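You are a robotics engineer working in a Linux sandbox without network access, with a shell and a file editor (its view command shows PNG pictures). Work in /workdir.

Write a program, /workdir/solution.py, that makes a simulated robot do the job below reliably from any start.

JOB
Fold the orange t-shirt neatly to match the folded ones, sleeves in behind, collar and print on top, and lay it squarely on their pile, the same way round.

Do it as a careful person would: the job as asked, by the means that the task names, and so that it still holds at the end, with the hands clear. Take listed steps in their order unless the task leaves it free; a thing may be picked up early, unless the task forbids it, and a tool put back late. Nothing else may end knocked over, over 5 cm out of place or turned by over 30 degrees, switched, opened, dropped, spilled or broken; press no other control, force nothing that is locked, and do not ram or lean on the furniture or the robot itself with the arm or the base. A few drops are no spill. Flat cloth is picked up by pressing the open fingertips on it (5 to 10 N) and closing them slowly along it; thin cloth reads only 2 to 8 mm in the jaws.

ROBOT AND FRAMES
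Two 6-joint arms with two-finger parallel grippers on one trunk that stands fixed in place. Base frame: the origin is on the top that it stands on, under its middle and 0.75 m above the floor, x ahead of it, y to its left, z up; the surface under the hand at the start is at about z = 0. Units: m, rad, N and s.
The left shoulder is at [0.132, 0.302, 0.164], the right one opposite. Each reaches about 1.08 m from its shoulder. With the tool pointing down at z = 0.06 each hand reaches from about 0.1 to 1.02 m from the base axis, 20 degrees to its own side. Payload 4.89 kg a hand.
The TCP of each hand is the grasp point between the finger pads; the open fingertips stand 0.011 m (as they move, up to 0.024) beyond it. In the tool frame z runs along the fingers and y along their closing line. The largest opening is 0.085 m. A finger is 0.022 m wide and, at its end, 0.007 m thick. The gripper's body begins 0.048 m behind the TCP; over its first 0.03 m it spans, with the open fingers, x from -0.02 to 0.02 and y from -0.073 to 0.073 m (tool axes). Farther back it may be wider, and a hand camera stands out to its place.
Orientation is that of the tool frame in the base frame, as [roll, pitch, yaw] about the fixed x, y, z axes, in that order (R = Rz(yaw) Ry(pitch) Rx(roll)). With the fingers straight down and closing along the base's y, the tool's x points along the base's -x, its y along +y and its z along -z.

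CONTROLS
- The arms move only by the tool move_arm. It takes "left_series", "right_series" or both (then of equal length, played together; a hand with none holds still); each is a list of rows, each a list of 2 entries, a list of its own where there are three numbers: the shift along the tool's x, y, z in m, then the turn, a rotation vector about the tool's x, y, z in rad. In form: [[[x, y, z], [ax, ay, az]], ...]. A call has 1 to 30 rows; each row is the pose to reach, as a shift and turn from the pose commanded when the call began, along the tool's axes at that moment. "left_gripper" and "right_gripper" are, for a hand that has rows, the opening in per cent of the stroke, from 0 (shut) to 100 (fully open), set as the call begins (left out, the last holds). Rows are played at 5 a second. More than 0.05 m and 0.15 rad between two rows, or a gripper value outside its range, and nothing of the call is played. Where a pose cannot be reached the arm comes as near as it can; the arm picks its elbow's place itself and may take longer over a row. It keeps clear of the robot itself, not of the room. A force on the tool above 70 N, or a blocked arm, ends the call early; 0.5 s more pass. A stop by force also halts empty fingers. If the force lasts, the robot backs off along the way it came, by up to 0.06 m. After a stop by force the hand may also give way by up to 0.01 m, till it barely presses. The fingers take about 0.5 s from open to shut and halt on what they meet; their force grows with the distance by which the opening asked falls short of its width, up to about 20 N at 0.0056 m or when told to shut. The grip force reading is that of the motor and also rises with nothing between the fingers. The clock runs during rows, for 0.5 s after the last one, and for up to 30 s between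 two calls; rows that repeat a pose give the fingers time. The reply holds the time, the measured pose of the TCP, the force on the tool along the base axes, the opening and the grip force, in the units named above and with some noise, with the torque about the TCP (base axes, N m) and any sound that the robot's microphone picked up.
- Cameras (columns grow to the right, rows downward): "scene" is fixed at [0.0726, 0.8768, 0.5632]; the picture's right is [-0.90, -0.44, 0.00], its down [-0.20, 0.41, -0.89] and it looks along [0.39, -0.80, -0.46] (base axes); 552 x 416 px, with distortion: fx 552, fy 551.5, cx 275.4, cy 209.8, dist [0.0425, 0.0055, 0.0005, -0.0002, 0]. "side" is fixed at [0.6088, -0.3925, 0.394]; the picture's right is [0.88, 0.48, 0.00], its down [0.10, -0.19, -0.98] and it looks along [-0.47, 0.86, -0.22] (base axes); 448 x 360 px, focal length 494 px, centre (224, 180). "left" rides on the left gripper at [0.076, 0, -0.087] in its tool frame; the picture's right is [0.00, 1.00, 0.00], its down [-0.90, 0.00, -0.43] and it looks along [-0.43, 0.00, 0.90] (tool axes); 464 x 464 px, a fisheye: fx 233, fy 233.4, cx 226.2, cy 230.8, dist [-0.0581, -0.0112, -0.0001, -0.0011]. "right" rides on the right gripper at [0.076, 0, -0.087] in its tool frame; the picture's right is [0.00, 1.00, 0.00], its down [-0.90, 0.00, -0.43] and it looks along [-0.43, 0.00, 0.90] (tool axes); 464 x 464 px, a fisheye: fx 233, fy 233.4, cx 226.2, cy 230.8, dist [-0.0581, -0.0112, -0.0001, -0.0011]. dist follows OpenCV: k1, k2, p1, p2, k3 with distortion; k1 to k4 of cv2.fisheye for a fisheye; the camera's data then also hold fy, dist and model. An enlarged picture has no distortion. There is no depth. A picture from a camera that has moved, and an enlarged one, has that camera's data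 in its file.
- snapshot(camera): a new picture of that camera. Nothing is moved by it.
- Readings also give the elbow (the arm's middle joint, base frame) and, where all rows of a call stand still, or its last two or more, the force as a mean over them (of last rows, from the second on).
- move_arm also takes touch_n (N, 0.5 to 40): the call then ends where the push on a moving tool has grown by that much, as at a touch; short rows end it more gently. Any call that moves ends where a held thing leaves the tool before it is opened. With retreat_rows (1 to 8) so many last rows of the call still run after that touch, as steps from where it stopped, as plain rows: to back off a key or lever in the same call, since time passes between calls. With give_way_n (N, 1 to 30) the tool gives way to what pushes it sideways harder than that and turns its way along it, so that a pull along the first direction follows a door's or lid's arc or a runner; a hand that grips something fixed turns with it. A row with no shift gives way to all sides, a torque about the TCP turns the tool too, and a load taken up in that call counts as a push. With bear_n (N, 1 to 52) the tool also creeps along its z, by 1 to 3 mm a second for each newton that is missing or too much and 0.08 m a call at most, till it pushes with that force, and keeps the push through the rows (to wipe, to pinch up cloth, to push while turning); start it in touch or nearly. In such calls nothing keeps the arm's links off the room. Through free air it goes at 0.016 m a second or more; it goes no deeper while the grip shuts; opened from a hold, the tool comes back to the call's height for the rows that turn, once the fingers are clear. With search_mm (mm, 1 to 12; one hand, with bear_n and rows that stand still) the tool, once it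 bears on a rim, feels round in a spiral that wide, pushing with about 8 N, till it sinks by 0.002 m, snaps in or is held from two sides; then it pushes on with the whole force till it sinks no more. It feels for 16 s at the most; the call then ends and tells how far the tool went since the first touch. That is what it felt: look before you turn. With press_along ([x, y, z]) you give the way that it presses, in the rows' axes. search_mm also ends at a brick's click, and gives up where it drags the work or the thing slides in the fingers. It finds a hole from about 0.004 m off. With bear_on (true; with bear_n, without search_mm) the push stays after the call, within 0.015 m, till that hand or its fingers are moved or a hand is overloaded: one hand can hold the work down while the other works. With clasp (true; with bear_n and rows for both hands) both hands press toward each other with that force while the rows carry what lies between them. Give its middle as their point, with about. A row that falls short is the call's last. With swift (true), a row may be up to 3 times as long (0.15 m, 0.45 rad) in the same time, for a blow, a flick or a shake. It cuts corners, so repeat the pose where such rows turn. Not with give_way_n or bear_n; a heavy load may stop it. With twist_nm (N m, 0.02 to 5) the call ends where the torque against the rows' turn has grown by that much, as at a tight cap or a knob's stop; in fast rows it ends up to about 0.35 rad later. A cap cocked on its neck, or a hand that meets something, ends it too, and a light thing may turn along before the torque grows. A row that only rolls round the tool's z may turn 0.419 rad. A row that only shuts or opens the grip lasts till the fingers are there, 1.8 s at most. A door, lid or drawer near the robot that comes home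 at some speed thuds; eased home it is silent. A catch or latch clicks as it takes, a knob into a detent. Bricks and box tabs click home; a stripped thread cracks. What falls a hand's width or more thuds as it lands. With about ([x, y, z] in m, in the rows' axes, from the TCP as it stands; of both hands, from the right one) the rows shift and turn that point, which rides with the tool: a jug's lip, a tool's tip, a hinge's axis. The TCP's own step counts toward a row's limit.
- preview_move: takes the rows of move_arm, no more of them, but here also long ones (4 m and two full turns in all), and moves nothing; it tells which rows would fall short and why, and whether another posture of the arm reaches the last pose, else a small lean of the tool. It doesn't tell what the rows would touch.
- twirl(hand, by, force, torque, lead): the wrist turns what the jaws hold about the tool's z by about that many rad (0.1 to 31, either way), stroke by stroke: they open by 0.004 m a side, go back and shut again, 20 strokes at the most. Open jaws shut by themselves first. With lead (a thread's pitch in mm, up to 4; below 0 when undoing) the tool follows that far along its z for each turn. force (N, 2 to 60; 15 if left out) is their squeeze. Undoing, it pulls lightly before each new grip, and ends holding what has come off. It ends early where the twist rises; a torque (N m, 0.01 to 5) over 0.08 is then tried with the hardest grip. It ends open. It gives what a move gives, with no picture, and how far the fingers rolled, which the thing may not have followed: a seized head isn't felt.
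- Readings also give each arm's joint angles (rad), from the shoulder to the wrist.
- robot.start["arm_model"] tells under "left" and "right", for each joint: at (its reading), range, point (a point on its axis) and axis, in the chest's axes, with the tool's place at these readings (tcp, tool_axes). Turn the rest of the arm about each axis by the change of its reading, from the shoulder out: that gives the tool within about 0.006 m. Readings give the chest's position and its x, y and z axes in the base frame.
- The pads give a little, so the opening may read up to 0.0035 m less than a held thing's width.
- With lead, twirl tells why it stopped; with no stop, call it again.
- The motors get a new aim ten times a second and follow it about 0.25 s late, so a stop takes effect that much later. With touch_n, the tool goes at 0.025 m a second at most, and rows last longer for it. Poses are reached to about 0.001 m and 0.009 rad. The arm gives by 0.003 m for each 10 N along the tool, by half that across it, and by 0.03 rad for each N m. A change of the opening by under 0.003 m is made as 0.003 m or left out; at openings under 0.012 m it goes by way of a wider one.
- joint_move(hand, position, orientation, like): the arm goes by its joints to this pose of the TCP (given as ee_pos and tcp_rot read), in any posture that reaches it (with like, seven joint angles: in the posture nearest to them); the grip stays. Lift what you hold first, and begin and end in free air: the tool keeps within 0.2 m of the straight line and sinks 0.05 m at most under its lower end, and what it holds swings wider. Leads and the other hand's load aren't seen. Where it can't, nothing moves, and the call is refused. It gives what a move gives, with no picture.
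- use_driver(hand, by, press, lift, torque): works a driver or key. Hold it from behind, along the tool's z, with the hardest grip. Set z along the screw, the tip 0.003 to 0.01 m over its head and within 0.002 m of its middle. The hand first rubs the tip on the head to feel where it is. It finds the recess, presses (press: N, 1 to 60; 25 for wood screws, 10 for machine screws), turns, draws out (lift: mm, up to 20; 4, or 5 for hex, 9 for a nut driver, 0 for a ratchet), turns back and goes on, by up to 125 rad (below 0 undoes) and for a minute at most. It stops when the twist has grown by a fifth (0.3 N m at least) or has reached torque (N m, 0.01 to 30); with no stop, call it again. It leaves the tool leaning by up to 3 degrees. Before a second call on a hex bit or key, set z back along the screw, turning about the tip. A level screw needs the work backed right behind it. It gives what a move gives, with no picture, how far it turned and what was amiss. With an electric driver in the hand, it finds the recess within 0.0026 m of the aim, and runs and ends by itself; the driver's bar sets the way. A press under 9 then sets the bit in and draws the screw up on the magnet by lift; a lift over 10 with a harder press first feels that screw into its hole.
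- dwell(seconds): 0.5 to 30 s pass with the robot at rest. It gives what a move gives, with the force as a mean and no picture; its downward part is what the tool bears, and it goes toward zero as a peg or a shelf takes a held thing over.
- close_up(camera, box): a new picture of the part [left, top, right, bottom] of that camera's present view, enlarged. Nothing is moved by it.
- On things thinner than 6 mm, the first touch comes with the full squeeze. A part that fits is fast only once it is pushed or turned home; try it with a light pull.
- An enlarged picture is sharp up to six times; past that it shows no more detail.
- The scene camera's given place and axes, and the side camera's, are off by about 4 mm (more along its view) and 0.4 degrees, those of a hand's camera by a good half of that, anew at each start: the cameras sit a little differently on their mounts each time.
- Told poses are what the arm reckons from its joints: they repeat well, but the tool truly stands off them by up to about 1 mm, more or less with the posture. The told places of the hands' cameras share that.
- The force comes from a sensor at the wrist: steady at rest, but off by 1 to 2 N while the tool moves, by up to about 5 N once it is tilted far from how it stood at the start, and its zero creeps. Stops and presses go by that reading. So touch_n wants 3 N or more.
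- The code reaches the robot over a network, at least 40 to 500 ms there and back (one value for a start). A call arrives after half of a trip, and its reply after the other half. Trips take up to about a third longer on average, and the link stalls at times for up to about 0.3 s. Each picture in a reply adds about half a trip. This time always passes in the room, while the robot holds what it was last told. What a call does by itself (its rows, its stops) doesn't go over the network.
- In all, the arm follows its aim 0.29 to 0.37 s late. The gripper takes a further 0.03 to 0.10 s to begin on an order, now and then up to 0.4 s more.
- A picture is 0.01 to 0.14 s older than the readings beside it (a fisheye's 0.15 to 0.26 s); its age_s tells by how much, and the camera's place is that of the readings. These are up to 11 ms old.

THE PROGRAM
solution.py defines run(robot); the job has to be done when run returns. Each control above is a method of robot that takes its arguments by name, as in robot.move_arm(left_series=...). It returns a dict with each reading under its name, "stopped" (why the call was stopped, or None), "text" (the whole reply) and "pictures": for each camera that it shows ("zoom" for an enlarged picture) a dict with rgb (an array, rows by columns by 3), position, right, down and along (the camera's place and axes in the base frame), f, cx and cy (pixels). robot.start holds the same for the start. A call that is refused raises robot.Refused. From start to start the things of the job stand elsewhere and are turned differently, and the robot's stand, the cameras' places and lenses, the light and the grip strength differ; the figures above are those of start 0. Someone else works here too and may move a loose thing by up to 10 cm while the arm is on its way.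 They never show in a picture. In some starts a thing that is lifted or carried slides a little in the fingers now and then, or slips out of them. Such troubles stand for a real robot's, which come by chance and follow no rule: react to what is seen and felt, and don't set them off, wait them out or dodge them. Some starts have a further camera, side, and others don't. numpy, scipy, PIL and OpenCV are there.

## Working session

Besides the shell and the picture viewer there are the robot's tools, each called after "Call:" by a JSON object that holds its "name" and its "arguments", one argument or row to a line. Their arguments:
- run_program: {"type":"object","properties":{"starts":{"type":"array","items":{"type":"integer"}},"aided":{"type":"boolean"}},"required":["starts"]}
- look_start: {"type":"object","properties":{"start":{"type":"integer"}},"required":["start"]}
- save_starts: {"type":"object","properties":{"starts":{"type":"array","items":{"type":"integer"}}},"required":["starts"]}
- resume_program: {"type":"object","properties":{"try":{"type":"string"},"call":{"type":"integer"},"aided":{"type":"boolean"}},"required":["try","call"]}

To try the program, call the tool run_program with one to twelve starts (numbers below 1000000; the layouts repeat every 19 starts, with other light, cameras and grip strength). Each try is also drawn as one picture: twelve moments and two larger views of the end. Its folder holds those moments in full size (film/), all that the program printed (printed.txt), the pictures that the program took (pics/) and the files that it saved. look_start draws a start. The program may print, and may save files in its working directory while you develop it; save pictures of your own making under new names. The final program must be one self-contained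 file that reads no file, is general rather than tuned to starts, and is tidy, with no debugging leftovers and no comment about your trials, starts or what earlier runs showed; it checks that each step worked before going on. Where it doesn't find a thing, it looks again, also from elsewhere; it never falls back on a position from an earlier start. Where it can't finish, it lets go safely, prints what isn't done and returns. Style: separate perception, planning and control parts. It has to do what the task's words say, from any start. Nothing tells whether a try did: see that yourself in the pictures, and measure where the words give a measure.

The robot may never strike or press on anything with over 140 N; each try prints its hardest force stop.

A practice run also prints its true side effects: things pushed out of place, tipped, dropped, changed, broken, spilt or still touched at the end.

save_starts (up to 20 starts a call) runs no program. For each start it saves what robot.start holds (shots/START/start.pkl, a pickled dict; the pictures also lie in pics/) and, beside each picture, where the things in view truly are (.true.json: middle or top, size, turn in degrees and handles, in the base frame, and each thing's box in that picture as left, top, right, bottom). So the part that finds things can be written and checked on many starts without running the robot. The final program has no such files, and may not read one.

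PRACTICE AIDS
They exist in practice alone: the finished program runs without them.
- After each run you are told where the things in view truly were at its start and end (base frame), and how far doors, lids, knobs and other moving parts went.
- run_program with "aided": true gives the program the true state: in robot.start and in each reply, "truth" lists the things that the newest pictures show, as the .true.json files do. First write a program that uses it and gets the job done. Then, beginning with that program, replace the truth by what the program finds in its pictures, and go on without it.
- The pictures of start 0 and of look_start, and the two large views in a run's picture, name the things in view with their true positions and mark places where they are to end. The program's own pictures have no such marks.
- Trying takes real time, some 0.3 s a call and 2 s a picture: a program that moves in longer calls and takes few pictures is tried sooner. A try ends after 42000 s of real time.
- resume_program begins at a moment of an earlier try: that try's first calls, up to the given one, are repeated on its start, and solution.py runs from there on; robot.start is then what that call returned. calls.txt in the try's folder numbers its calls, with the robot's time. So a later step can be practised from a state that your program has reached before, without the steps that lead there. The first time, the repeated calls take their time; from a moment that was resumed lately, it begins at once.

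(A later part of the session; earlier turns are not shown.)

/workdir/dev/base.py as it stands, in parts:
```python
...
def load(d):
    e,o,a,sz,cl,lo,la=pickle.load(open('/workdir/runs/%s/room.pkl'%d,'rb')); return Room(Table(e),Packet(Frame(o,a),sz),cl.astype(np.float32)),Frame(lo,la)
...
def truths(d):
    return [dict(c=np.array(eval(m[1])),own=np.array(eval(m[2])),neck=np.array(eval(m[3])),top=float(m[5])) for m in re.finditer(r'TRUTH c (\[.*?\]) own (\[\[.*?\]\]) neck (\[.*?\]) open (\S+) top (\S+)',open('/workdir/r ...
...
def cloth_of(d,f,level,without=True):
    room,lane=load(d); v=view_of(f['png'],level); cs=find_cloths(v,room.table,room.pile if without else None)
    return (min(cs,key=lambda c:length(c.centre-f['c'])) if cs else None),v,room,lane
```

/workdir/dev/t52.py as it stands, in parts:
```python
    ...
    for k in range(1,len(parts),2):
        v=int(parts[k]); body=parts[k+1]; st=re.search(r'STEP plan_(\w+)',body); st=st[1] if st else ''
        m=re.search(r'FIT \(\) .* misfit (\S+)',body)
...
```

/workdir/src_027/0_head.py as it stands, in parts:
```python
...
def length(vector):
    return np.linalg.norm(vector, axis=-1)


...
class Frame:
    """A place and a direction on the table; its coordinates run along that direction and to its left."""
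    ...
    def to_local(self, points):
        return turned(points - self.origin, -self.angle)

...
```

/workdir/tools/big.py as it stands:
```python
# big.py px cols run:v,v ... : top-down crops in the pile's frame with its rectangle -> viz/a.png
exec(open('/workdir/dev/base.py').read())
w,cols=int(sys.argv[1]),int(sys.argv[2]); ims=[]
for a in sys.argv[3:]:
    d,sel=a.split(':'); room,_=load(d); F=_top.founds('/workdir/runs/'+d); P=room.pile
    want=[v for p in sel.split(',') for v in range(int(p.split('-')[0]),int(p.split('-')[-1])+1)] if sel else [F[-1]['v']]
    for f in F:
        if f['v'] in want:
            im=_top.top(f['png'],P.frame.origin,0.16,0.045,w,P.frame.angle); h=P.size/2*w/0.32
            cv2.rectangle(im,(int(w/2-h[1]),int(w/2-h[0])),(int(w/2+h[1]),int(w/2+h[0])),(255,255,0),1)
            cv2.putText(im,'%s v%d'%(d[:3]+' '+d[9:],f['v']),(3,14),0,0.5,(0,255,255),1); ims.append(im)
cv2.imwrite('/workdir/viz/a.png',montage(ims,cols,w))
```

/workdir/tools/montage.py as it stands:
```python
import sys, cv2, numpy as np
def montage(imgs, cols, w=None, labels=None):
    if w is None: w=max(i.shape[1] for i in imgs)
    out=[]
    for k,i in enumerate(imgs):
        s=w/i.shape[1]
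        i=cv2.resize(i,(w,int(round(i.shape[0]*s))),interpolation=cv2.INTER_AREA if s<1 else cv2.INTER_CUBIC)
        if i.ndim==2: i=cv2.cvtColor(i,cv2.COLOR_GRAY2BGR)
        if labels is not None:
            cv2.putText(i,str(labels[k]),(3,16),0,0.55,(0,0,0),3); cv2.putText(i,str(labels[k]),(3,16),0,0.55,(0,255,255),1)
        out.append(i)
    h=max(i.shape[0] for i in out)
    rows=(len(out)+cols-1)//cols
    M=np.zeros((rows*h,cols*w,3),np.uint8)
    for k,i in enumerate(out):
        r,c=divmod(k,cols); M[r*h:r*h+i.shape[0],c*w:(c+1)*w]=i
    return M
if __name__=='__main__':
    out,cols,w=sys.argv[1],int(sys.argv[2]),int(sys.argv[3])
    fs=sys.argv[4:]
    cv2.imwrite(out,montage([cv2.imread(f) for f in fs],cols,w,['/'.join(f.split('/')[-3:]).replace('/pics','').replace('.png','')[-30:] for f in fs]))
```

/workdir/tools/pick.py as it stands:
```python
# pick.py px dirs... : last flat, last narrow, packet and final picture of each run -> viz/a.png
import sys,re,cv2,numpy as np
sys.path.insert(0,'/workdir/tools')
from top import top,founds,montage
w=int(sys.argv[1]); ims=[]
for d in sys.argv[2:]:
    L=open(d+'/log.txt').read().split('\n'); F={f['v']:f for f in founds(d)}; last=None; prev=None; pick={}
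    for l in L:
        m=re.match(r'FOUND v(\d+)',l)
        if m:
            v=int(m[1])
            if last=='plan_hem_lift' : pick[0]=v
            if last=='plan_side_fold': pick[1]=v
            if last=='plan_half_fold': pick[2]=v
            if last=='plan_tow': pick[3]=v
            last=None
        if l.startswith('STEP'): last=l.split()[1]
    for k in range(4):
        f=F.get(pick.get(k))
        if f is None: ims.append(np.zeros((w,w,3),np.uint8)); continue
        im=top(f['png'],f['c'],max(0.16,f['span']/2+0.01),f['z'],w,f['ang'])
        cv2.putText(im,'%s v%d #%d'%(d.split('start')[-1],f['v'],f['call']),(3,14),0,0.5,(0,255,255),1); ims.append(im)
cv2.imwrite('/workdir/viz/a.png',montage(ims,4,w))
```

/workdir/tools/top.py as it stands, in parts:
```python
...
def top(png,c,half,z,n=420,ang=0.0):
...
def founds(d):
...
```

Call:
{"name": "run_program", "arguments": {
  "starts": [311,316,308,312,307,304,305,310,315,319,321,313],
  "aided": true
}}

```text
start 311: the program ran to its end; ended at 251 s after 87 calls; force stops 0; side effects: none; picture: runs/027_start311/film.png
truly, at the start (base frame, m): orange t-shirt middle [0.245, 0.155, 0.034], its own corners (two of the hem, then the upper outer ends) [[0.301, 0.099, 0.001], [0.245, 0.144, 0.001], [0.28, 0.259, 0.001], [0.235, 0.075, 0.001]], the middle of its top edge [0.198, 0.224, 0.01], 18% lying open; window handle middle [0.343, -0.405, 0.377], turned to 0.0 degrees (shut 0.0, open 90.0)
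truly, at the end (base frame, m): orange t-shirt middle [-0.297, -0.054, 0.055], its own corners (two of the hem, then the upper outer ends) [[-0.195, -0.031, 0.052], [-0.217, -0.087, 0.05], [-0.298, -0.1, 0.051], [-0.259, -0.028, 0.065]], the middle of its top edge [-0.19, -0.081, 0.048], 25% lying open; folded orange t-shirt middle [-0.286, -0.051, 0.031], turned -102.0 degrees; folded orange t-shirt middle [-0.282, -0.053, 0.01], turned -104.0 degrees; red plug middle [-0.374, -0.32, 0.007], turned 45.0 degrees; red plug middle [-0.404, -0.35, 0.007], turned 45.0 degrees
truly, parts that move: window handle turns from 0 (shut) to 90 (open) degrees: 0 at the start, 0 to 0 on the way, 0 at the end; window sash turns from 0 (shut) to 80 (open) degrees: 0 at the start, 0 to 0 on the way, 0 at the end
2983 s real, t=250

start 316: the program ran to its end; ended at 237 s after 89 calls; force stops 0; side effects: none; picture: runs/027_start316/film.png
truly, at the start (base frame, m): orange t-shirt middle [0.449, 0.492, 0.034], its own corners (two of the hem, then the upper outer ends) [[0.526, 0.512, 0.001], [0.459, 0.487, 0.001], [0.377, 0.575, 0.001], [0.513, 0.443, 0.001]], the middle of its top edge [0.367, 0.487, 0.01], 18% lying open; folded orange t-shirt middle [0.185, -0.069, 0.031], turned -89.0 degrees; folded orange t-shirt middle [0.193, -0.067, 0.01], turned -90.0 degrees
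truly, at the end (base frame, m): orange t-shirt middle [0.181, -0.074, 0.053], its own corners (two of the hem, then the upper outer ends) [[0.28, -0.035, 0.052], [0.281, -0.097, 0.055], [0.177, -0.115, 0.05], [0.207, -0.105, 0.051]], the middle of its top edge [0.28, -0.086, 0.056], 27% lying open; folded orange t-shirt middle [0.184, -0.069, 0.031], turned -89.0 degrees; folded orange t-shirt middle [0.193, -0.067, 0.01], turned -90.0 degrees; red plug middle [0.262, -0.291, 0.007], turned 90.0 degrees; red plug middle [0.262, -0.333, 0.007], turned 90.0 degrees; red patch lead middle [0.392, -0.312, 0.003]; green plug middle [0.262, -0.374, 0.007], turned 90.0 degrees
truly, parts that move: synthesizer tune knob turns from 0 (shut) to 270 (open) degrees: 135 at the start, 135 to 135 on the way, 135 at the end; window sash turns from 0 (shut) to 80 (open) degrees: 0 at the start, 0 to 0 on the way, 0 at the end; synthesizer speed knob turns from 0 (shut) to 270 (open) degrees: 135 at the start, 135 to 135 on the way, 135 at the end; window handle turns from 0 (shut) to 90 (open) degrees: 0 at the start, 0 to 0 on the way, 0 at the end; synthesizer decay knob turns from 0 (shut) to 270 (open) degrees: 135 at the start, 135 to 135 on the way, 135 at the end
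2791 s real, t=236

start 308: the program ran to its end; ended at 250 s after 96 calls; force stops 0; side effects: none; picture: runs/027_start308/film.png
truly, at the start (base frame, m): orange t-shirt middle [0.344, 0.172, 0.034], its own corners (two of the hem, then the upper outer ends) [[0.401, 0.116, 0.001], [0.345, 0.16, 0.001], [0.379, 0.275, 0.001], [0.335, 0.091, 0.001]], the middle of its top edge [0.298, 0.24, 0.01], 18% lying open; window handle middle [0.414, -0.334, 0.377], turned to 0.0 degrees (shut 0.0, open 90.0)
truly, at the end (base frame, m): orange t-shirt middle [-0.24, -0.006, 0.054], its own corners (two of the hem, then the upper outer ends) [[-0.145, -0.067, 0.051], [-0.221, -0.102, 0.058], [-0.281, -0.027, 0.051], [-0.228, -0.029, 0.053]], the middle of its top edge [-0.192, -0.084, 0.055], 26% lying open; folded orange t-shirt middle [-0.239, -0.012, 0.031], turned -141.0 degrees; folded orange t-shirt middle [-0.238, -0.021, 0.01], turned -143.0 degrees; window handle middle [0.414, -0.334, 0.377], turned to 0.0 degrees (shut 0.0, open 90.0); red plug middle [-0.304, -0.249, 0.007], turned 45.0 degrees
truly, parts that move: window handle turns from 0 (shut) to 90 (open) degrees: 0 at the start, 0 to 0 on the way, 0 at the end; window sash turns from 0 (shut) to 80 (open) degrees: 0 at the start, 0 to 0 on the way, 0 at the end; synthesizer tune knob turns from 0 (shut) to 270 (open) degrees: 135 at the start, 135 to 135 on the way, 135 at the end; synthesizer speed knob turns from 0 (shut) to 270 (open) degrees: 135 at the start, 135 to 135 on the way, 135 at the end; synthesizer decay knob turns from 0 (shut) to 270 (open) degrees: 135 at the start, 135 to 135 on the way, 135 at the end
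3043 s real, t=250

start 312: the program ran to its end; ended at 260 s after 98 calls; force stops 0; side effects: none; picture: runs/027_start312/film.png
truly, at the start (base frame, m): orange t-shirt middle [0.34, 0.191, 0.034], its own corners (two of the hem, then the upper outer ends) [[0.389, 0.128, 0.001], [0.34, 0.18, 0.001], [0.389, 0.289, 0.001], [0.32, 0.112, 0.001]], the middle of its top edge [0.304, 0.265, 0.009], 18% lying open; window handle middle [0.414, -0.405, 0.377], turned to 0.0 degrees (shut 0.0, open 90.0)
truly, at the end (base frame, m): orange t-shirt middle [-0.216, -0.099, 0.054], its own corners (two of the hem, then the upper outer ends) [[-0.111, -0.144, 0.054], [-0.154, -0.178, 0.055], [-0.26, -0.14, 0.052], [-0.217, -0.116, 0.054]], the middle of its top edge [-0.15, -0.164, 0.06], 25% lying open; folded orange t-shirt middle [-0.206, -0.097, 0.031], turned -134.0 degrees; folded orange t-shirt middle [-0.198, -0.102, 0.01], turned -135.0 degrees; red plug middle [-0.304, -0.32, 0.007], turned 45.0 degrees; red plug middle [-0.333, -0.35, 0.007], turned 45.0 degrees; red patch lead middle [-0.227, -0.427, 0.003]; green plug middle [-0.362, -0.379, 0.007], turned 45.0 degrees
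truly, parts that move: window handle turns from 0 (shut) to 90 (open) degrees: 0 at the start, 0 to 0 on the way, 0 at the end; window sash turns from 0 (shut) to 80 (open) degrees: 0 at the start, 0 to 0 on the way, 0 at the end; synthesizer tune knob turns from 0 (shut) to 270 (open) degrees: 135 at the start, 135 to 135 on the way, 135 at the end; synthesizer speed knob turns from 0 (shut) to 270 (open) degrees: 135 at the start, 135 to 135 on the way, 135 at the end; synthesizer decay knob turns from 0 (shut) to 270 (open) degrees: 135 at the start, 135 to 135 on the way, 135 at the end
3263 s real, t=259

start 307: the program ran to its end; ended at 253 s after 98 calls; force stops 0; side effects: none; picture: runs/027_start307/film.png
truly, at the start (base frame, m): orange t-shirt middle [0.36, 0.197, 0.034], its own corners (two of the hem, then the upper outer ends) [[0.409, 0.135, 0.001], [0.359, 0.186, 0.001], [0.407, 0.296, 0.001], [0.34, 0.118, 0.001]], the middle of its top edge [0.322, 0.27, 0.01], 18% lying open; window handle middle [0.414, -0.334, 0.377], turned to 0.0 degrees (shut 0.0, open 90.0)
truly, at the end (base frame, m): orange t-shirt middle [-0.227, -0.023, 0.054], its own corners (two of the hem, then the upper outer ends) [[-0.118, -0.051, 0.051], [-0.217, -0.128, 0.057], [-0.277, -0.058, 0.053], [-0.237, -0.062, 0.047]], the middle of its top edge [-0.154, -0.098, 0.05], 26% lying open; folded orange t-shirt middle [-0.223, -0.03, 0.031], turned -139.0 degrees; folded orange t-shirt middle [-0.22, -0.037, 0.01], turned -140.0 degrees; red plug middle [-0.304, -0.249, 0.007], turned 45.0 degrees; red plug middle [-0.333, -0.279, 0.007], turned 45.0 degrees; green plug middle [-0.362, -0.308, 0.007], turned 45.0 degrees; red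 patch lead middle [-0.227, -0.356, 0.003]; green plug middle [-0.392, -0.337, 0.007], turned 45.0 degrees; green patch lead middle [-0.285, -0.414, 0.003]
truly, parts that move: window handle turns from 0 (shut) to 90 (open) degrees: 0 at the start, 0 to 0 on the way, 0 at the end; window sash turns from 0 (shut) to 80 (open) degrees: 0 at the start, 0 to 0 on the way, 0 at the end; synthesizer tune knob turns from 0 (shut) to 270 (open) degrees: 135 at the start, 135 to 135 on the way, 135 at the end; synthesizer speed knob turns from 0 (shut) to 270 (open) degrees: 135 at the start, 135 to 135 on the way, 135 at the end; synthesizer decay knob turns from 0 (shut) to 270 (open) degrees: 135 at the start, 135 to 135 on the way, 135 at the end
3122 s real, t=253

start 304: the program ran to its end; ended at 224 s after 93 calls; force stops 0; side effects: none; picture: runs/027_start304/film.png
truly, at the start (base frame, m): orange t-shirt middle [0.285, 0.34, 0.034], its own corners (two of the hem, then the upper outer ends) [[0.365, 0.335, 0.001], [0.293, 0.332, 0.001], [0.243, 0.441, 0.001], [0.331, 0.273, 0.001]], the middle of its top edge [0.206, 0.361, 0.01], 18% lying open; window handle middle [0.779, 0.006, 0.377], turned to 0.0 degrees (shut 0.0, open 90.0)
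truly, at the end (base frame, m): orange t-shirt middle [0.116, -0.233, 0.055], its own corners (two of the hem, then the upper outer ends) [[0.239, -0.241, 0.058], [0.205, -0.313, 0.051], [0.105, -0.278, 0.05], [0.059, -0.231, 0.053]], the middle of its top edge [0.195, -0.272, 0.047], 27% lying open; folded orange t-shirt middle [0.115, -0.224, 0.031], turned -111.0 degrees; folded orange t-shirt middle [0.121, -0.223, 0.01], turned -112.0 degrees; red plug middle [0.212, -0.441, 0.007], turned 90.0 degrees
truly, parts that move: window handle turns from 0 (shut) to 90 (open) degrees: 0 at the start, 0 to 0 on the way, 0 at the end; window sash turns from 0 (shut) to 80 (open) degrees: 0 at the start, 0 to 0 on the way, 0 at the end; synthesizer tune knob turns from 0 (shut) to 270 (open) degrees: 135 at the start, 135 to 135 on the way, 135 at the end
2704 s real, t=224

start 305: the program ran to its end; ended at 250 s after 88 calls; force stops 0; side effects: none; picture: runs/027_start305/film.png
truly, at the start (base frame, m): orange t-shirt middle [0.376, 0.096, 0.034], its own corners (two of the hem, then the upper outer ends) [[0.44, 0.049, 0.001], [0.378, 0.085, 0.001], [0.396, 0.204, 0.001], [0.378, 0.015, 0.001]], the middle of its top edge [0.32, 0.157, 0.01], 18% lying open
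truly, at the end (base frame, m): orange t-shirt middle [-0.263, -0.063, 0.054], its own corners (two of the hem, then the upper outer ends) [[-0.141, -0.038, 0.051], [-0.197, -0.133, 0.055], [-0.32, -0.121, 0.05], [-0.257, -0.036, 0.047]], the middle of its top edge [-0.169, -0.117, 0.048], 28% lying open; folded orange t-shirt middle [-0.261, -0.06, 0.031], turned -117.0 degrees; folded orange t-shirt middle [-0.251, -0.061, 0.01], turned -118.0 degrees; red plug middle [-0.304, -0.32, 0.007], turned 45.0 degrees; red plug middle [-0.333, -0.35, 0.007], turned 45.0 degrees; green plug middle [-0.362, -0.379, 0.007], turned 45.0 degrees; red patch lead middle [-0.227, -0.427, 0.003]
truly, parts that move: window handle turns from 0 (shut) to 90 (open) degrees: 0 at the start, 0 to 0 on the way, 0 at the end; window sash turns from 0 (shut) to 80 (open) degrees: 0 at the start, 0 to 0 on the way, 0 at the end
2908 s real, t=250

start 310: the program ran to its end; ended at 260 s after 95 calls; force stops 0; side effects: none; picture: runs/027_start310/film.png
truly, at the start (base frame, m): orange t-shirt middle [0.302, 0.142, 0.034], its own corners (two of the hem, then the upper outer ends) [[0.349, 0.077, 0.001], [0.301, 0.131, 0.001], [0.353, 0.238, 0.001], [0.28, 0.064, 0.001]], the middle of its top edge [0.267, 0.217, 0.01], 18% lying open
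truly, at the end (base frame, m): orange t-shirt middle [-0.25, -0.019, 0.056], its own corners (two of the hem, then the upper outer ends) [[-0.147, -0.018, 0.063], [-0.194, -0.107, 0.055], [-0.29, -0.075, 0.051], [-0.265, -0.003, 0.047]], the middle of its top edge [-0.167, -0.082, 0.051], 26% lying open; folded orange t-shirt middle [-0.24, -0.024, 0.031], turned -133.0 degrees; folded orange t-shirt middle [-0.232, -0.028, 0.01], turned -135.0 degrees
truly, parts that move: window handle turns from 0 (shut) to 90 (open) degrees: 0 at the start, 0 to 0 on the way, 0 at the end; window sash turns from 0 (shut) to 80 (open) degrees: 0 at the start, 0 to 0 on the way, 0 at the end; synthesizer tune knob turns from 0 (shut) to 270 (open) degrees: 135 at the start, 135 to 135 on the way, 135 at the end; synthesizer speed knob turns from 0 (shut) to 270 (open) degrees: 135 at the start, 135 to 135 on the way, 135 at the end
2982 s real, t=260

start 315: the program ran to its end; ended at 267 s after 99 calls; force stops 0; side effects: none; picture: runs/027_start315/film.png
truly, at the start (base frame, m): orange t-shirt middle [0.32, 0.118, 0.034], its own corners (two of the hem, then the upper outer ends) [[0.361, 0.05, 0.001], [0.318, 0.107, 0.001], [0.379, 0.21, 0.001], [0.291, 0.042, 0.001]], the middle of its top edge [0.292, 0.196, 0.01], 18% lying open; window handle middle [0.414, -0.405, 0.377], turned to 0.0 degrees (shut 0.0, open 90.0)
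truly, at the end (base frame, m): orange t-shirt middle [-0.24, -0.052, 0.053], its own corners (two of the hem, then the upper outer ends) [[-0.137, -0.067, 0.051], [-0.168, -0.122, 0.053], [-0.275, -0.106, 0.051], [-0.236, -0.07, 0.047]], the middle of its top edge [-0.153, -0.111, 0.048], 26% lying open; folded orange t-shirt middle [-0.237, -0.07, 0.031], turned -128.0 degrees; folded orange t-shirt middle [-0.226, -0.072, 0.01], turned -130.0 degrees; red plug middle [-0.304, -0.32, 0.007], turned 45.0 degrees; window handle middle [0.414, -0.405, 0.377], turned to 0.0 degrees (shut 0.0, open 90.0); red plug middle [-0.333, -0.35, 0.007], turned 45.0 degrees; red patch lead middle [-0.227, -0.427, 0.003]; green plug middle [-0.362, -0.379, 0.007], turned 45.0 degrees
truly, parts that move: window handle turns from 0 (shut) to 90 (open) degrees: 0 at the start, 0 to 0 on the way, 0 at the end; window sash turns from 0 (shut) to 80 (open) degrees: 0 at the start, 0 to 0 on the way, 0 at the end; synthesizer tune knob turns from 0 (shut) to 270 (open) degrees: 135 at the start, 135 to 135 on the way, 135 at the end; synthesizer speed knob turns from 0 (shut) to 270 (open) degrees: 135 at the start, 135 to 135 on the way, 135 at the end
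3036 s real, t=266

start 319: the program ran to its end; ended at 262 s after 97 calls; force stops 0; side effects: none; picture: runs/027_start319/film.png
truly, at the start (base frame, m): orange t-shirt middle [0.347, 0.184, 0.034], its own corners (two of the hem, then the upper outer ends) [[0.399, 0.123, 0.001], [0.347, 0.173, 0.001], [0.39, 0.284, 0.001], [0.331, 0.104, 0.001]], the middle of its top edge [0.306, 0.256, 0.01], 18% lying open
truly, at the end (base frame, m): orange t-shirt middle [-0.201, -0.046, 0.058], its own corners (two of the hem, then the upper outer ends) [[-0.119, -0.103, 0.061], [-0.153, -0.132, 0.051], [-0.213, -0.05, 0.05], [-0.167, -0.014, 0.058]], the middle of its top edge [-0.135, -0.123, 0.063], 23% lying open; folded orange t-shirt middle [-0.198, -0.056, 0.031], turned -144.0 degrees; folded orange t-shirt middle [-0.197, -0.065, 0.01], turned -146.0 degrees; red plug middle [-0.304, -0.249, 0.007], turned 45.0 degrees; red plug middle [-0.333, -0.279, 0.007], turned 45.0 degrees; green plug middle [-0.362, -0.308, 0.007], turned 45.0 degrees; red patch lead middle [-0.227, -0.356, 0.003]; green plug middle [-0.392, -0.337, 0.007], turned 45.0 degrees
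truly, parts that move: window handle turns from 0 (shut) to 90 (open) degrees: 0 at the start, 0 to 0 on the way, 0 at the end; window sash turns from 0 (shut) to 80 (open) degrees: 0 at the start, 0 to 0 on the way, 0 at the end; synthesizer tune knob turns from 0 (shut) to 270 (open) degrees: 135 at the start, 135 to 135 on the way, 135 at the end; synthesizer speed knob turns from 0 (shut) to 270 (open) degrees: 135 at the start, 135 to 135 on the way, 135 at the end; synthesizer decay knob turns from 0 (shut) to 270 (open) degrees: 135 at the start, 135 to 135 on the way, 135 at the end
3376 s real, t=262

start 321: the program ran to its end; ended at 261 s after 89 calls; force stops 0; side effects: none; picture: runs/027_start321/film.png
truly, at the start (base frame, m): orange t-shirt middle [0.318, 0.128, 0.034], its own corners (two of the hem, then the upper outer ends) [[0.391, 0.096, 0.001], [0.323, 0.118, 0.001], [0.313, 0.237, 0.001], [0.338, 0.049, 0.001]], the middle of its top edge [0.25, 0.175, 0.01], 18% lying open
truly, at the end (base frame, m): orange t-shirt middle [-0.272, -0.056, 0.054], its own corners (two of the hem, then the upper outer ends) [[-0.174, -0.065, 0.05], [-0.186, -0.119, 0.056], [-0.307, -0.105, 0.053], [-0.248, -0.037, 0.047]], the middle of its top edge [-0.186, -0.105, 0.057], 26% lying open; folded orange t-shirt middle [-0.269, -0.053, 0.031], turned -117.0 degrees; folded orange t-shirt middle [-0.26, -0.054, 0.01], turned -118.0 degrees; red plug middle [-0.374, -0.32, 0.007], turned 45.0 degrees; red plug middle [-0.404, -0.35, 0.007], turned 45.0 degrees
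truly, parts that move: window handle turns from 0 (shut) to 90 (open) degrees: 0 at the start, 0 to 0 on the way, 0 at the end
3032 s real, t=261

start 313: the program ran to its end; ended at 233 s after 92 calls; force stops 0; side effects: none; picture: runs/027_start313/film.png
truly, at the start (base frame, m): orange t-shirt middle [0.306, 0.127, 0.034], its own corners (two of the hem, then the upper outer ends) [[0.349, 0.06, 0.001], [0.304, 0.116, 0.001], [0.363, 0.22, 0.001], [0.279, 0.051, 0.001]], the middle of its top edge [0.276, 0.204, 0.009], 18% lying open; window handle middle [0.414, -0.405, 0.377], turned to 0.0 degrees (shut 0.0, open 90.0)
truly, at the end (base frame, m): orange t-shirt middle [-0.222, -0.052, 0.054], its own corners (two of the hem, then the upper outer ends) [[-0.116, -0.074, 0.052], [-0.148, -0.12, 0.051], [-0.238, -0.085, 0.055], [-0.244, -0.061, 0.054]], the middle of its top edge [-0.127, -0.086, 0.048], 25% lying open; folded orange t-shirt middle [-0.215, -0.064, 0.031], turned -117.0 degrees; folded orange t-shirt middle [-0.206, -0.065, 0.01], turned -118.0 degrees; red plug middle [-0.304, -0.32, 0.007], turned 45.0 degrees; red plug middle [-0.333, -0.35, 0.007], turned 45.0 degrees; green plug middle [-0.362, -0.379, 0.007], turned 45.0 degrees
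truly, parts that move: window handle turns from 0 (shut) to 90 (open) degrees: 0 at the start, 0 to 0 on the way, 0 at the end
2759 s real, t=233
```

```bash
cd /workdir; export OMP_NUM_THREADS=1 OPENBLAS_NUM_THREADS=1; for d in runs/027_*; do echo "$d: $(grep -h '^STEP\|^OVER\|^ONPILE\|^TROUBLE\|MOVED\|STOP.*left the' $d/log.txt | sed -e 's/^STEP plan_//; s/ after.*//; s/.*STOP.*left the.*/SLIP/' | tr '\n' ';')"; done; python tools/big.py 380 4 $(for d in runs/027_*; do echo "$(basename $d):"; done); cat dev/t53.py | head -30
```

```text
runs/027_start304: draw_out;corner_lift;hem_lift;side_fold;side_fold;half_fold;tow;ONPILE [0.021, 0.005];patting;OVER 0.021 side 0 at [0.138, 0.048];tuck;OVER 0.015 side 3 at [0.11, -0.104];
runs/027_start305: draw_out;corner_lift;hem_lift;side_fold;side_fold;half_fold;tow;ONPILE [0.002, -0.002];patting;OVER 0.013 side 3 at [0.084, -0.102];
runs/027_start307: draw_out;corner_lift;hem_lift;side_fold;side_fold;half_fold;tow;tow;ONPILE [0.003, -0.009];patting;OVER 0.021 side 1 at [0.087, 0.108];TROUBLE in plan_carry : the arms have no room to handle the shirt where it lies;
runs/027_start308: draw_out;corner_lift;hem_lift;side_fold;side_fold;half_fold;tow;tow;ONPILE [-0.008, -0.01];patting;OVER 0.012 side 1 at [0.078, 0.098];
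runs/027_start310: draw_out;corner_lift;hem_lift;side_fold;side_fold;half_fold;tow;tow;ONPILE [0.004, -0.009];patting;OVER 0.016 side 1 at [0.053, 0.103];
runs/027_start311: draw_out;corner_lift;hem_lift;side_fold;side_fold;half_fold;tow;ONPILE [0.001, -0.005];patting;OVER 0.017 side 3 at [0.058, -0.105];
runs/027_start312: draw_out;corner_lift;hem_lift;side_fold;side_fold;half_fold;tow;tow;ONPILE [-0.005, -0.004];patting;OVER 0.009 side 3 at [0.085, -0.097];
runs/027_start313: draw_out;corner_lift;hem_lift;side_fold;side_fold;half_fold;tow;ONPILE [-0.004, -0.007];patting;OVER 0.015 side 1 at [0.099, 0.103];
runs/027_start315: draw_out;corner_lift;hem_lift;side_fold;side_fold;half_fold;tow;tow;ONPILE [0.0, -0.005];patting;OVER 0.022 side 1 at [0.068, 0.111];TROUBLE in plan_carry : the arms have no room to handle the shirt where it lies;
runs/027_start316: draw_out;corner_lift;hem_lift;side_fold;side_fold;half_fold;tow;ONPILE [-0.0, -0.001];patting;OVER 0.006 side 3 at [0.046, -0.093];
runs/027_start319: draw_out;corner_lift;hem_lift;side_fold;side_fold;half_fold;tow;tow;ONPILE [0.001, -0.008];patting;MOVED?;OVER 0.011 side 1 at [0.07, 0.098];
runs/027_start321: draw_out;corner_lift;hem_lift;side_fold;side_fold;half_fold;tow;ONPILE [0.003, -0.001];patting;OVER 0.011 side 3 at [0.095, -0.097];
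exec(open('/workdir/tools/score.py').read().split("if __name__")[0])
for p in sorted(glob.glob('/workdir/runs/02[234]_start*')):
    d=p.split('/')[-1]; L=open(p+'/log.txt').read(); S=stages(d); H=[s for s in S if s[0]=='plan_half_fold' and s[2]]; W=[s for s in S if s[0]=='plan_tow']
    if len(H)<2 or not W or d[9:]=='299': continue
    top=[q for q in (np.array(eval(m)) for m in re.findall(r"PILE \{'centre': (\[.*?\])",L)) if q[2]>0.025][-1]; t=truths(d)[-1]; F=Frame(top[:2],H[-1][2].frame.angle)
    c=cloth_of(d,W[-1][1],0.05,False)[0]; O=F.to_local(c.outline)
    print(d[9:],'centre',F.to_local(t['c'][:2]),'hem',F.to_local(t['own'][:2,:2])[:,0],'neck',F.to_local(t['neck'][:2]),'top %.3f'%(t['top']-0.042),'outline',O.min(0),O.max(0),'meas',F.to_local(H[-1][2].frame.origin))
```

View /workdir/viz/a.png

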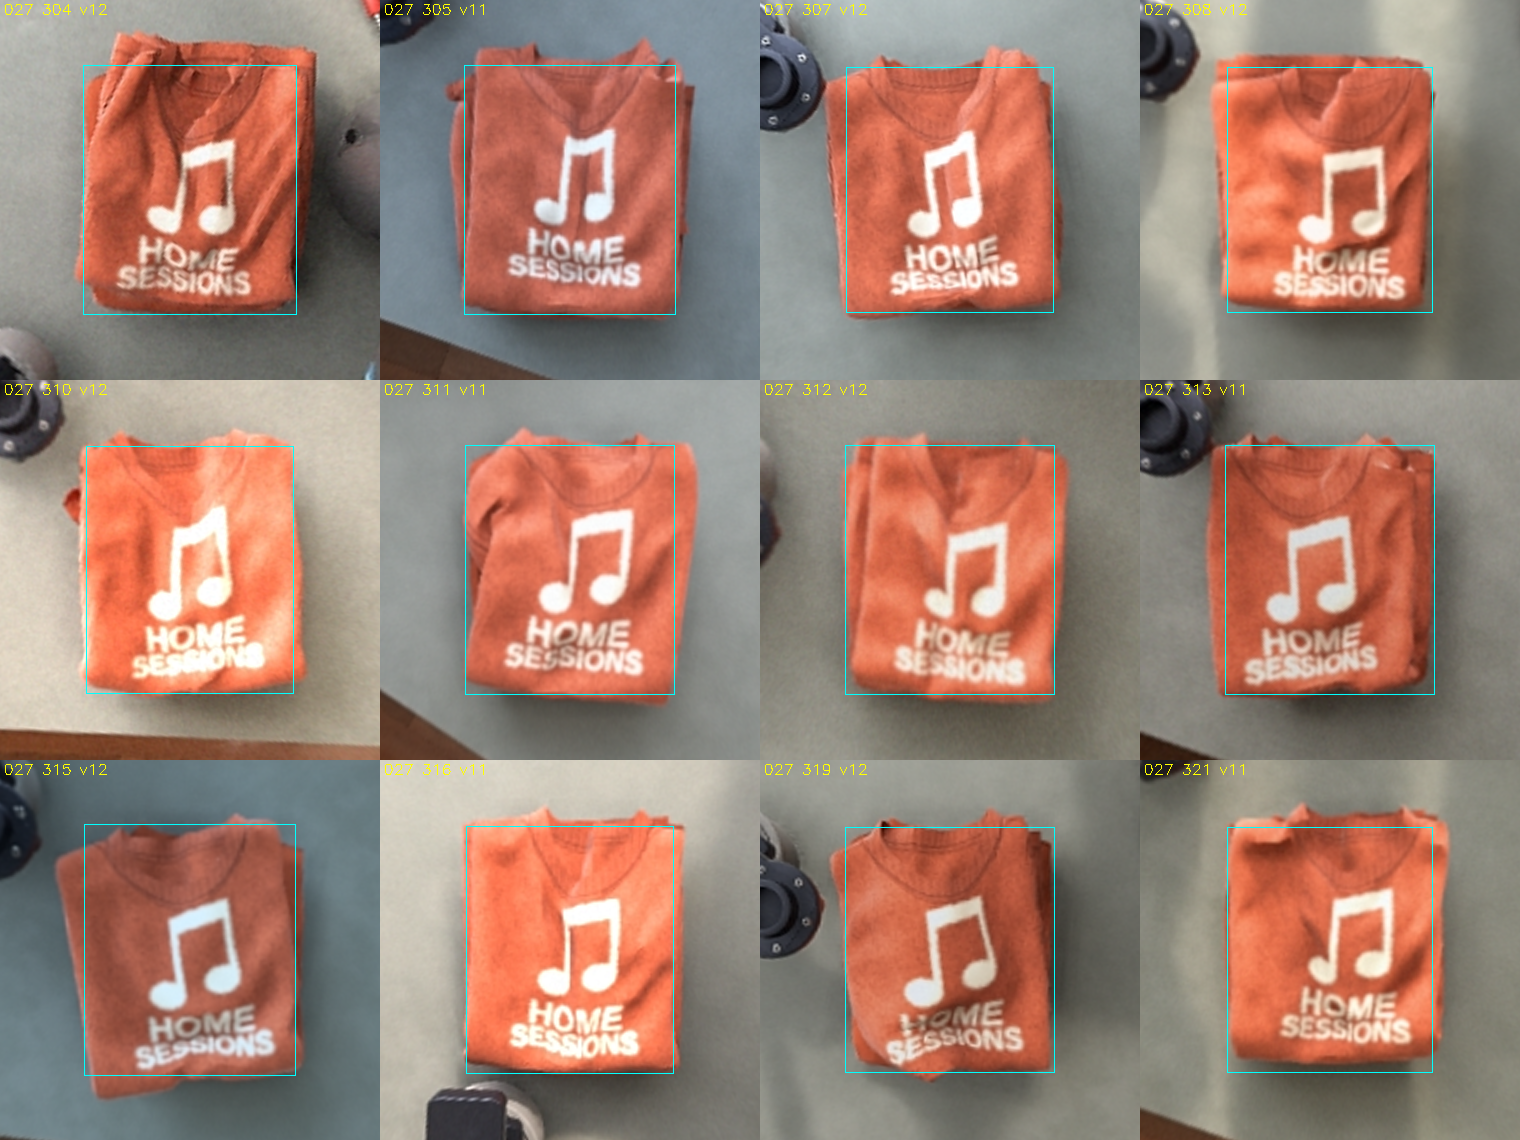

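```bash
cd /workdir; export OMP_NUM_THREADS=1 OPENBLAS_NUM_THREADS=1; cat dev/base.py; cat > tools/fin.py <<'E'
# fin.py run dirs: finished shirt in the frame of the true top shirt of the pile
exec(open('/workdir/dev/base.py').read())
for p in sys.argv[1:]:
    d=p.rstrip('/').split('/')[-1]; L=open('/workdir/runs/'+d+'/log.txt').read(); room,lane=load(d)
    piles=[q for q in (np.array(eval(m)) for m in re.findall(r"PILE \{'centre': (\[.*?\])",L)) if q[2]>0.025]; top=piles[-1]; T=truths(d); t=T[-1]; F=Frame(top[:2],room.pile.frame.angle)
    f=_top.founds('/workdir/runs/'+d)[-1]; c=cloth_of(d,f,0.05,False)[0]; O=F.to_local(c.outline)
    print(d[9:],'L%-2d'%(int(d[9:])%19),'centre',F.to_local(t['c'][:2]),'hem',F.to_local(t['own'][:2,:2])[:,0],'neck',F.to_local(t['neck'][:2]),'top %.3f'%(t['top']-0.042),'outline',O.min(0),O.max(0),'meas',F.to_local(room.pile.frame.origin),'drag %.3f'%length(piles[-1]-piles[0]))
E
python tools/fin.py runs/027_*; python tools/pick.py 380 runs/027_start304 runs/027_start315 runs/027_start311 runs/027_start319
```

```text
import sys,pickle,re,time,glob,os
sys.path.insert(0,'/workdir/tools')
for _f in sorted(glob.glob('/workdir/src/[0-3]_*.py')): exec(open(_f).read())
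from montage import montage
np.set_printoptions(precision=3,suppress=True,linewidth=170)
def load(d):
    e,o,a,sz,cl,lo,la=pickle.load(open('/workdir/runs/%s/room.pkl'%d,'rb')); return Room(Table(e),Packet(Frame(o,a),sz),cl.astype(np.float32)),Frame(lo,la)
RUN={}
for _d in sorted(glob.glob('/workdir/runs/0*_start*/room.pkl')):
    _d=_d.split('/')[-2]
    if _d[:3]>='018': RUN[int(_d.split('start')[1])%19]=_d
def room_of(i):
    e,o,a,sz,cl,hc=pickle.load(open('/workdir/dev/rooms.pkl','rb'))[i]; return Room(Table(e),Packet(Frame(o,a),sz),distance_from(cl))
poses={'left':np.array([0.36,0.36,0.42,0,0,0]),'right':np.array([0.3,0.04,0.42,0,0,0])}
def why(c,table,lim=0.018):
    B={h:arm_balls(h,p) for h,p in c.paths.items()}; out=[]
    for h,(b,sl) in B.items():
        arm=b[:,ARM_BALLS]; R=BALL_RADII[ARM_BALLS]
        for n,g in (('post',post_gap(arm)-BERTH_RADII[ARM_BALLS]),('win',table.window_gap(arm)-R),('slack',sl[:,None]),('own',ball_gap(b[:,WRIST_BALLS],BERTH_RADII[WRIST_BALLS]+0.007,b[:,NEAR_BALLS],BERTH_RADII[NEAR_BALLS])[:,None])):
            k,j=np.unravel_index(g.argmin(),g.shape)
            if g.min()<lim: out.append('%s %s %.3f k%d/%d b%d'%(h[0],n,g.min(),k,len(g),j+7))
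    if len(B)==2:
        d=length(B['left'][0][:,:,None]-B['right'][0][:,None])-BERTH_RADII[:,None]-BERTH_RADII
        if d.min()<lim: out.append('apart %.3f k%d b%d b%d'%(d.min(),*np.unravel_index(d.argmin(),d.shape)))
    return out
def packets(d):
    return [(lambda v:Packet(Frame(np.array(v[0]),np.radians(v[1])),np.array(v[2])))(eval(l[7:])) for l in open('/workdir/runs/%s/log.txt'%d) if l.startswith('PACKET (')]
def truths(d):
    return [dict(c=np.array(eval(m[1])),own=np.array(eval(m[2])),neck=np.array(eval(m[3])),top=float(m[5])) for m in re.finditer(r'TRUTH c (\[.*?\]) own (\[\[.*?\]\]) neck (\[.*?\]) open (\S+) top (\S+)',open('/workdir/runs/%s/log.txt'%d).read())]
import json, top as _top
def picture(png):
    j=json.load(open(png[:-4]+'.json')); j['rgb']=cv2.imread(png)[:,:,::-1]; return j
FAR=[np.full((len(BALL_RADII),3),9.0)]*2
def view_of(png,level):
    j=picture(png); v=View(j,FAR,level)
    R=np.array([j['right'],j['down'],j['along']]).T@np.array([(0,1,0),(-0.903,0,-0.43),(-0.43,0,0.903)]); tcp=np.array(j['position'])-R@CAMERA_PLACE
    g=np.zeros((len(BALL_RADII),3))+9; g[-len(GRIPPER):]=tcp+(GRIPPER[:,:3]+0.05*np.outer(GRIPPER[:,3],(0,1,0)))@R.T
    return View(j,[g,FAR[0]],level)
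def cloth_of(d,f,level,without=True):
    room,lane=load(d); v=view_of(f['png'],level); cs=find_cloths(v,room.table,room.pile if without else None)
    return (min(cs,key=lambda c:length(c.centre-f['c'])) if cs else None),v,room,lane
304 L0  centre [ 0.004 -0.008] hem [0.122 0.115] neck [ 0.092 -0.018] top 0.035 outline [-0.103 -0.107] [0.132 0.092] meas [ 0.    -0.003] drag 0.000
305 L1  centre [-0.    -0.004] hem [0.098 0.089] neck [ 0.108 -0.011] top 0.040 outline [-0.11  -0.101] [0.122 0.102] meas [-0.003  0.001] drag 0.001
307 L3  centre [-0.008  0.002] hem [0.086 0.077] neck [0.097 0.006] top 0.038 outline [-0.112 -0.095] [0.112 0.106] meas [-0.006 -0.002] drag 0.001
308 L4  centre [-0.005  0.003] hem [0.102 0.081] neck [ 0.085 -0.009] top 0.036 outline [-0.106 -0.087] [0.108 0.096] meas [-0.004 -0.002] drag 0.000
310 L6  centre [-0.011 -0.003] hem [0.065 0.09 ] neck [0.093 0.007] top 0.039 outline [-0.112 -0.098] [0.107 0.101] meas [-0.007 -0.002] drag 0.000
311 L7  centre [-0.01  -0.005] hem [0.085 0.075] neck [ 0.1  -0.01] top 0.036 outline [-0.117 -0.103] [0.11  0.089] meas [-0.006  0.003] drag 0.000
312 L8  centre [-0.006 -0.008] hem [0.102 0.093] neck [ 0.087 -0.011] top 0.037 outline [-0.114 -0.098] [0.105 0.088] meas [-0.004 -0.001] drag 0.000
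313 L9  centre [-0.012  0.008] hem [0.094 0.085] neck [0.089 0.018] top 0.035 outline [-0.114 -0.083] [0.104 0.106] meas [-0.007  0.004] drag 0.000
315 L11 centre [-0.013  0.012] hem [0.077 0.086] neck [0.092 0.019] top 0.036 outline [-0.128 -0.089] [0.106 0.117] meas [-0.005  0.005] drag 0.000
316 L12 centre [-0.003 -0.005] hem [0.097 0.096] neck [ 0.095 -0.02 ] top 0.034 outline [-0.11  -0.092] [0.109 0.089] meas [-0.007  0.001] drag 0.001
319 L15 centre [-0.01   0.003] hem [0.084 0.088] neck [0.091 0.011] top 0.051 outline [-0.116 -0.084] [0.108 0.1  ] meas [-0.007  0.002] drag 0.000
321 L17 centre [-0.001 -0.004] hem [0.091 0.103] neck [ 0.097 -0.011] top 0.033 outline [-0.104 -0.097] [0.11  0.087] meas [-0.009 -0.   ] drag 0.000
```

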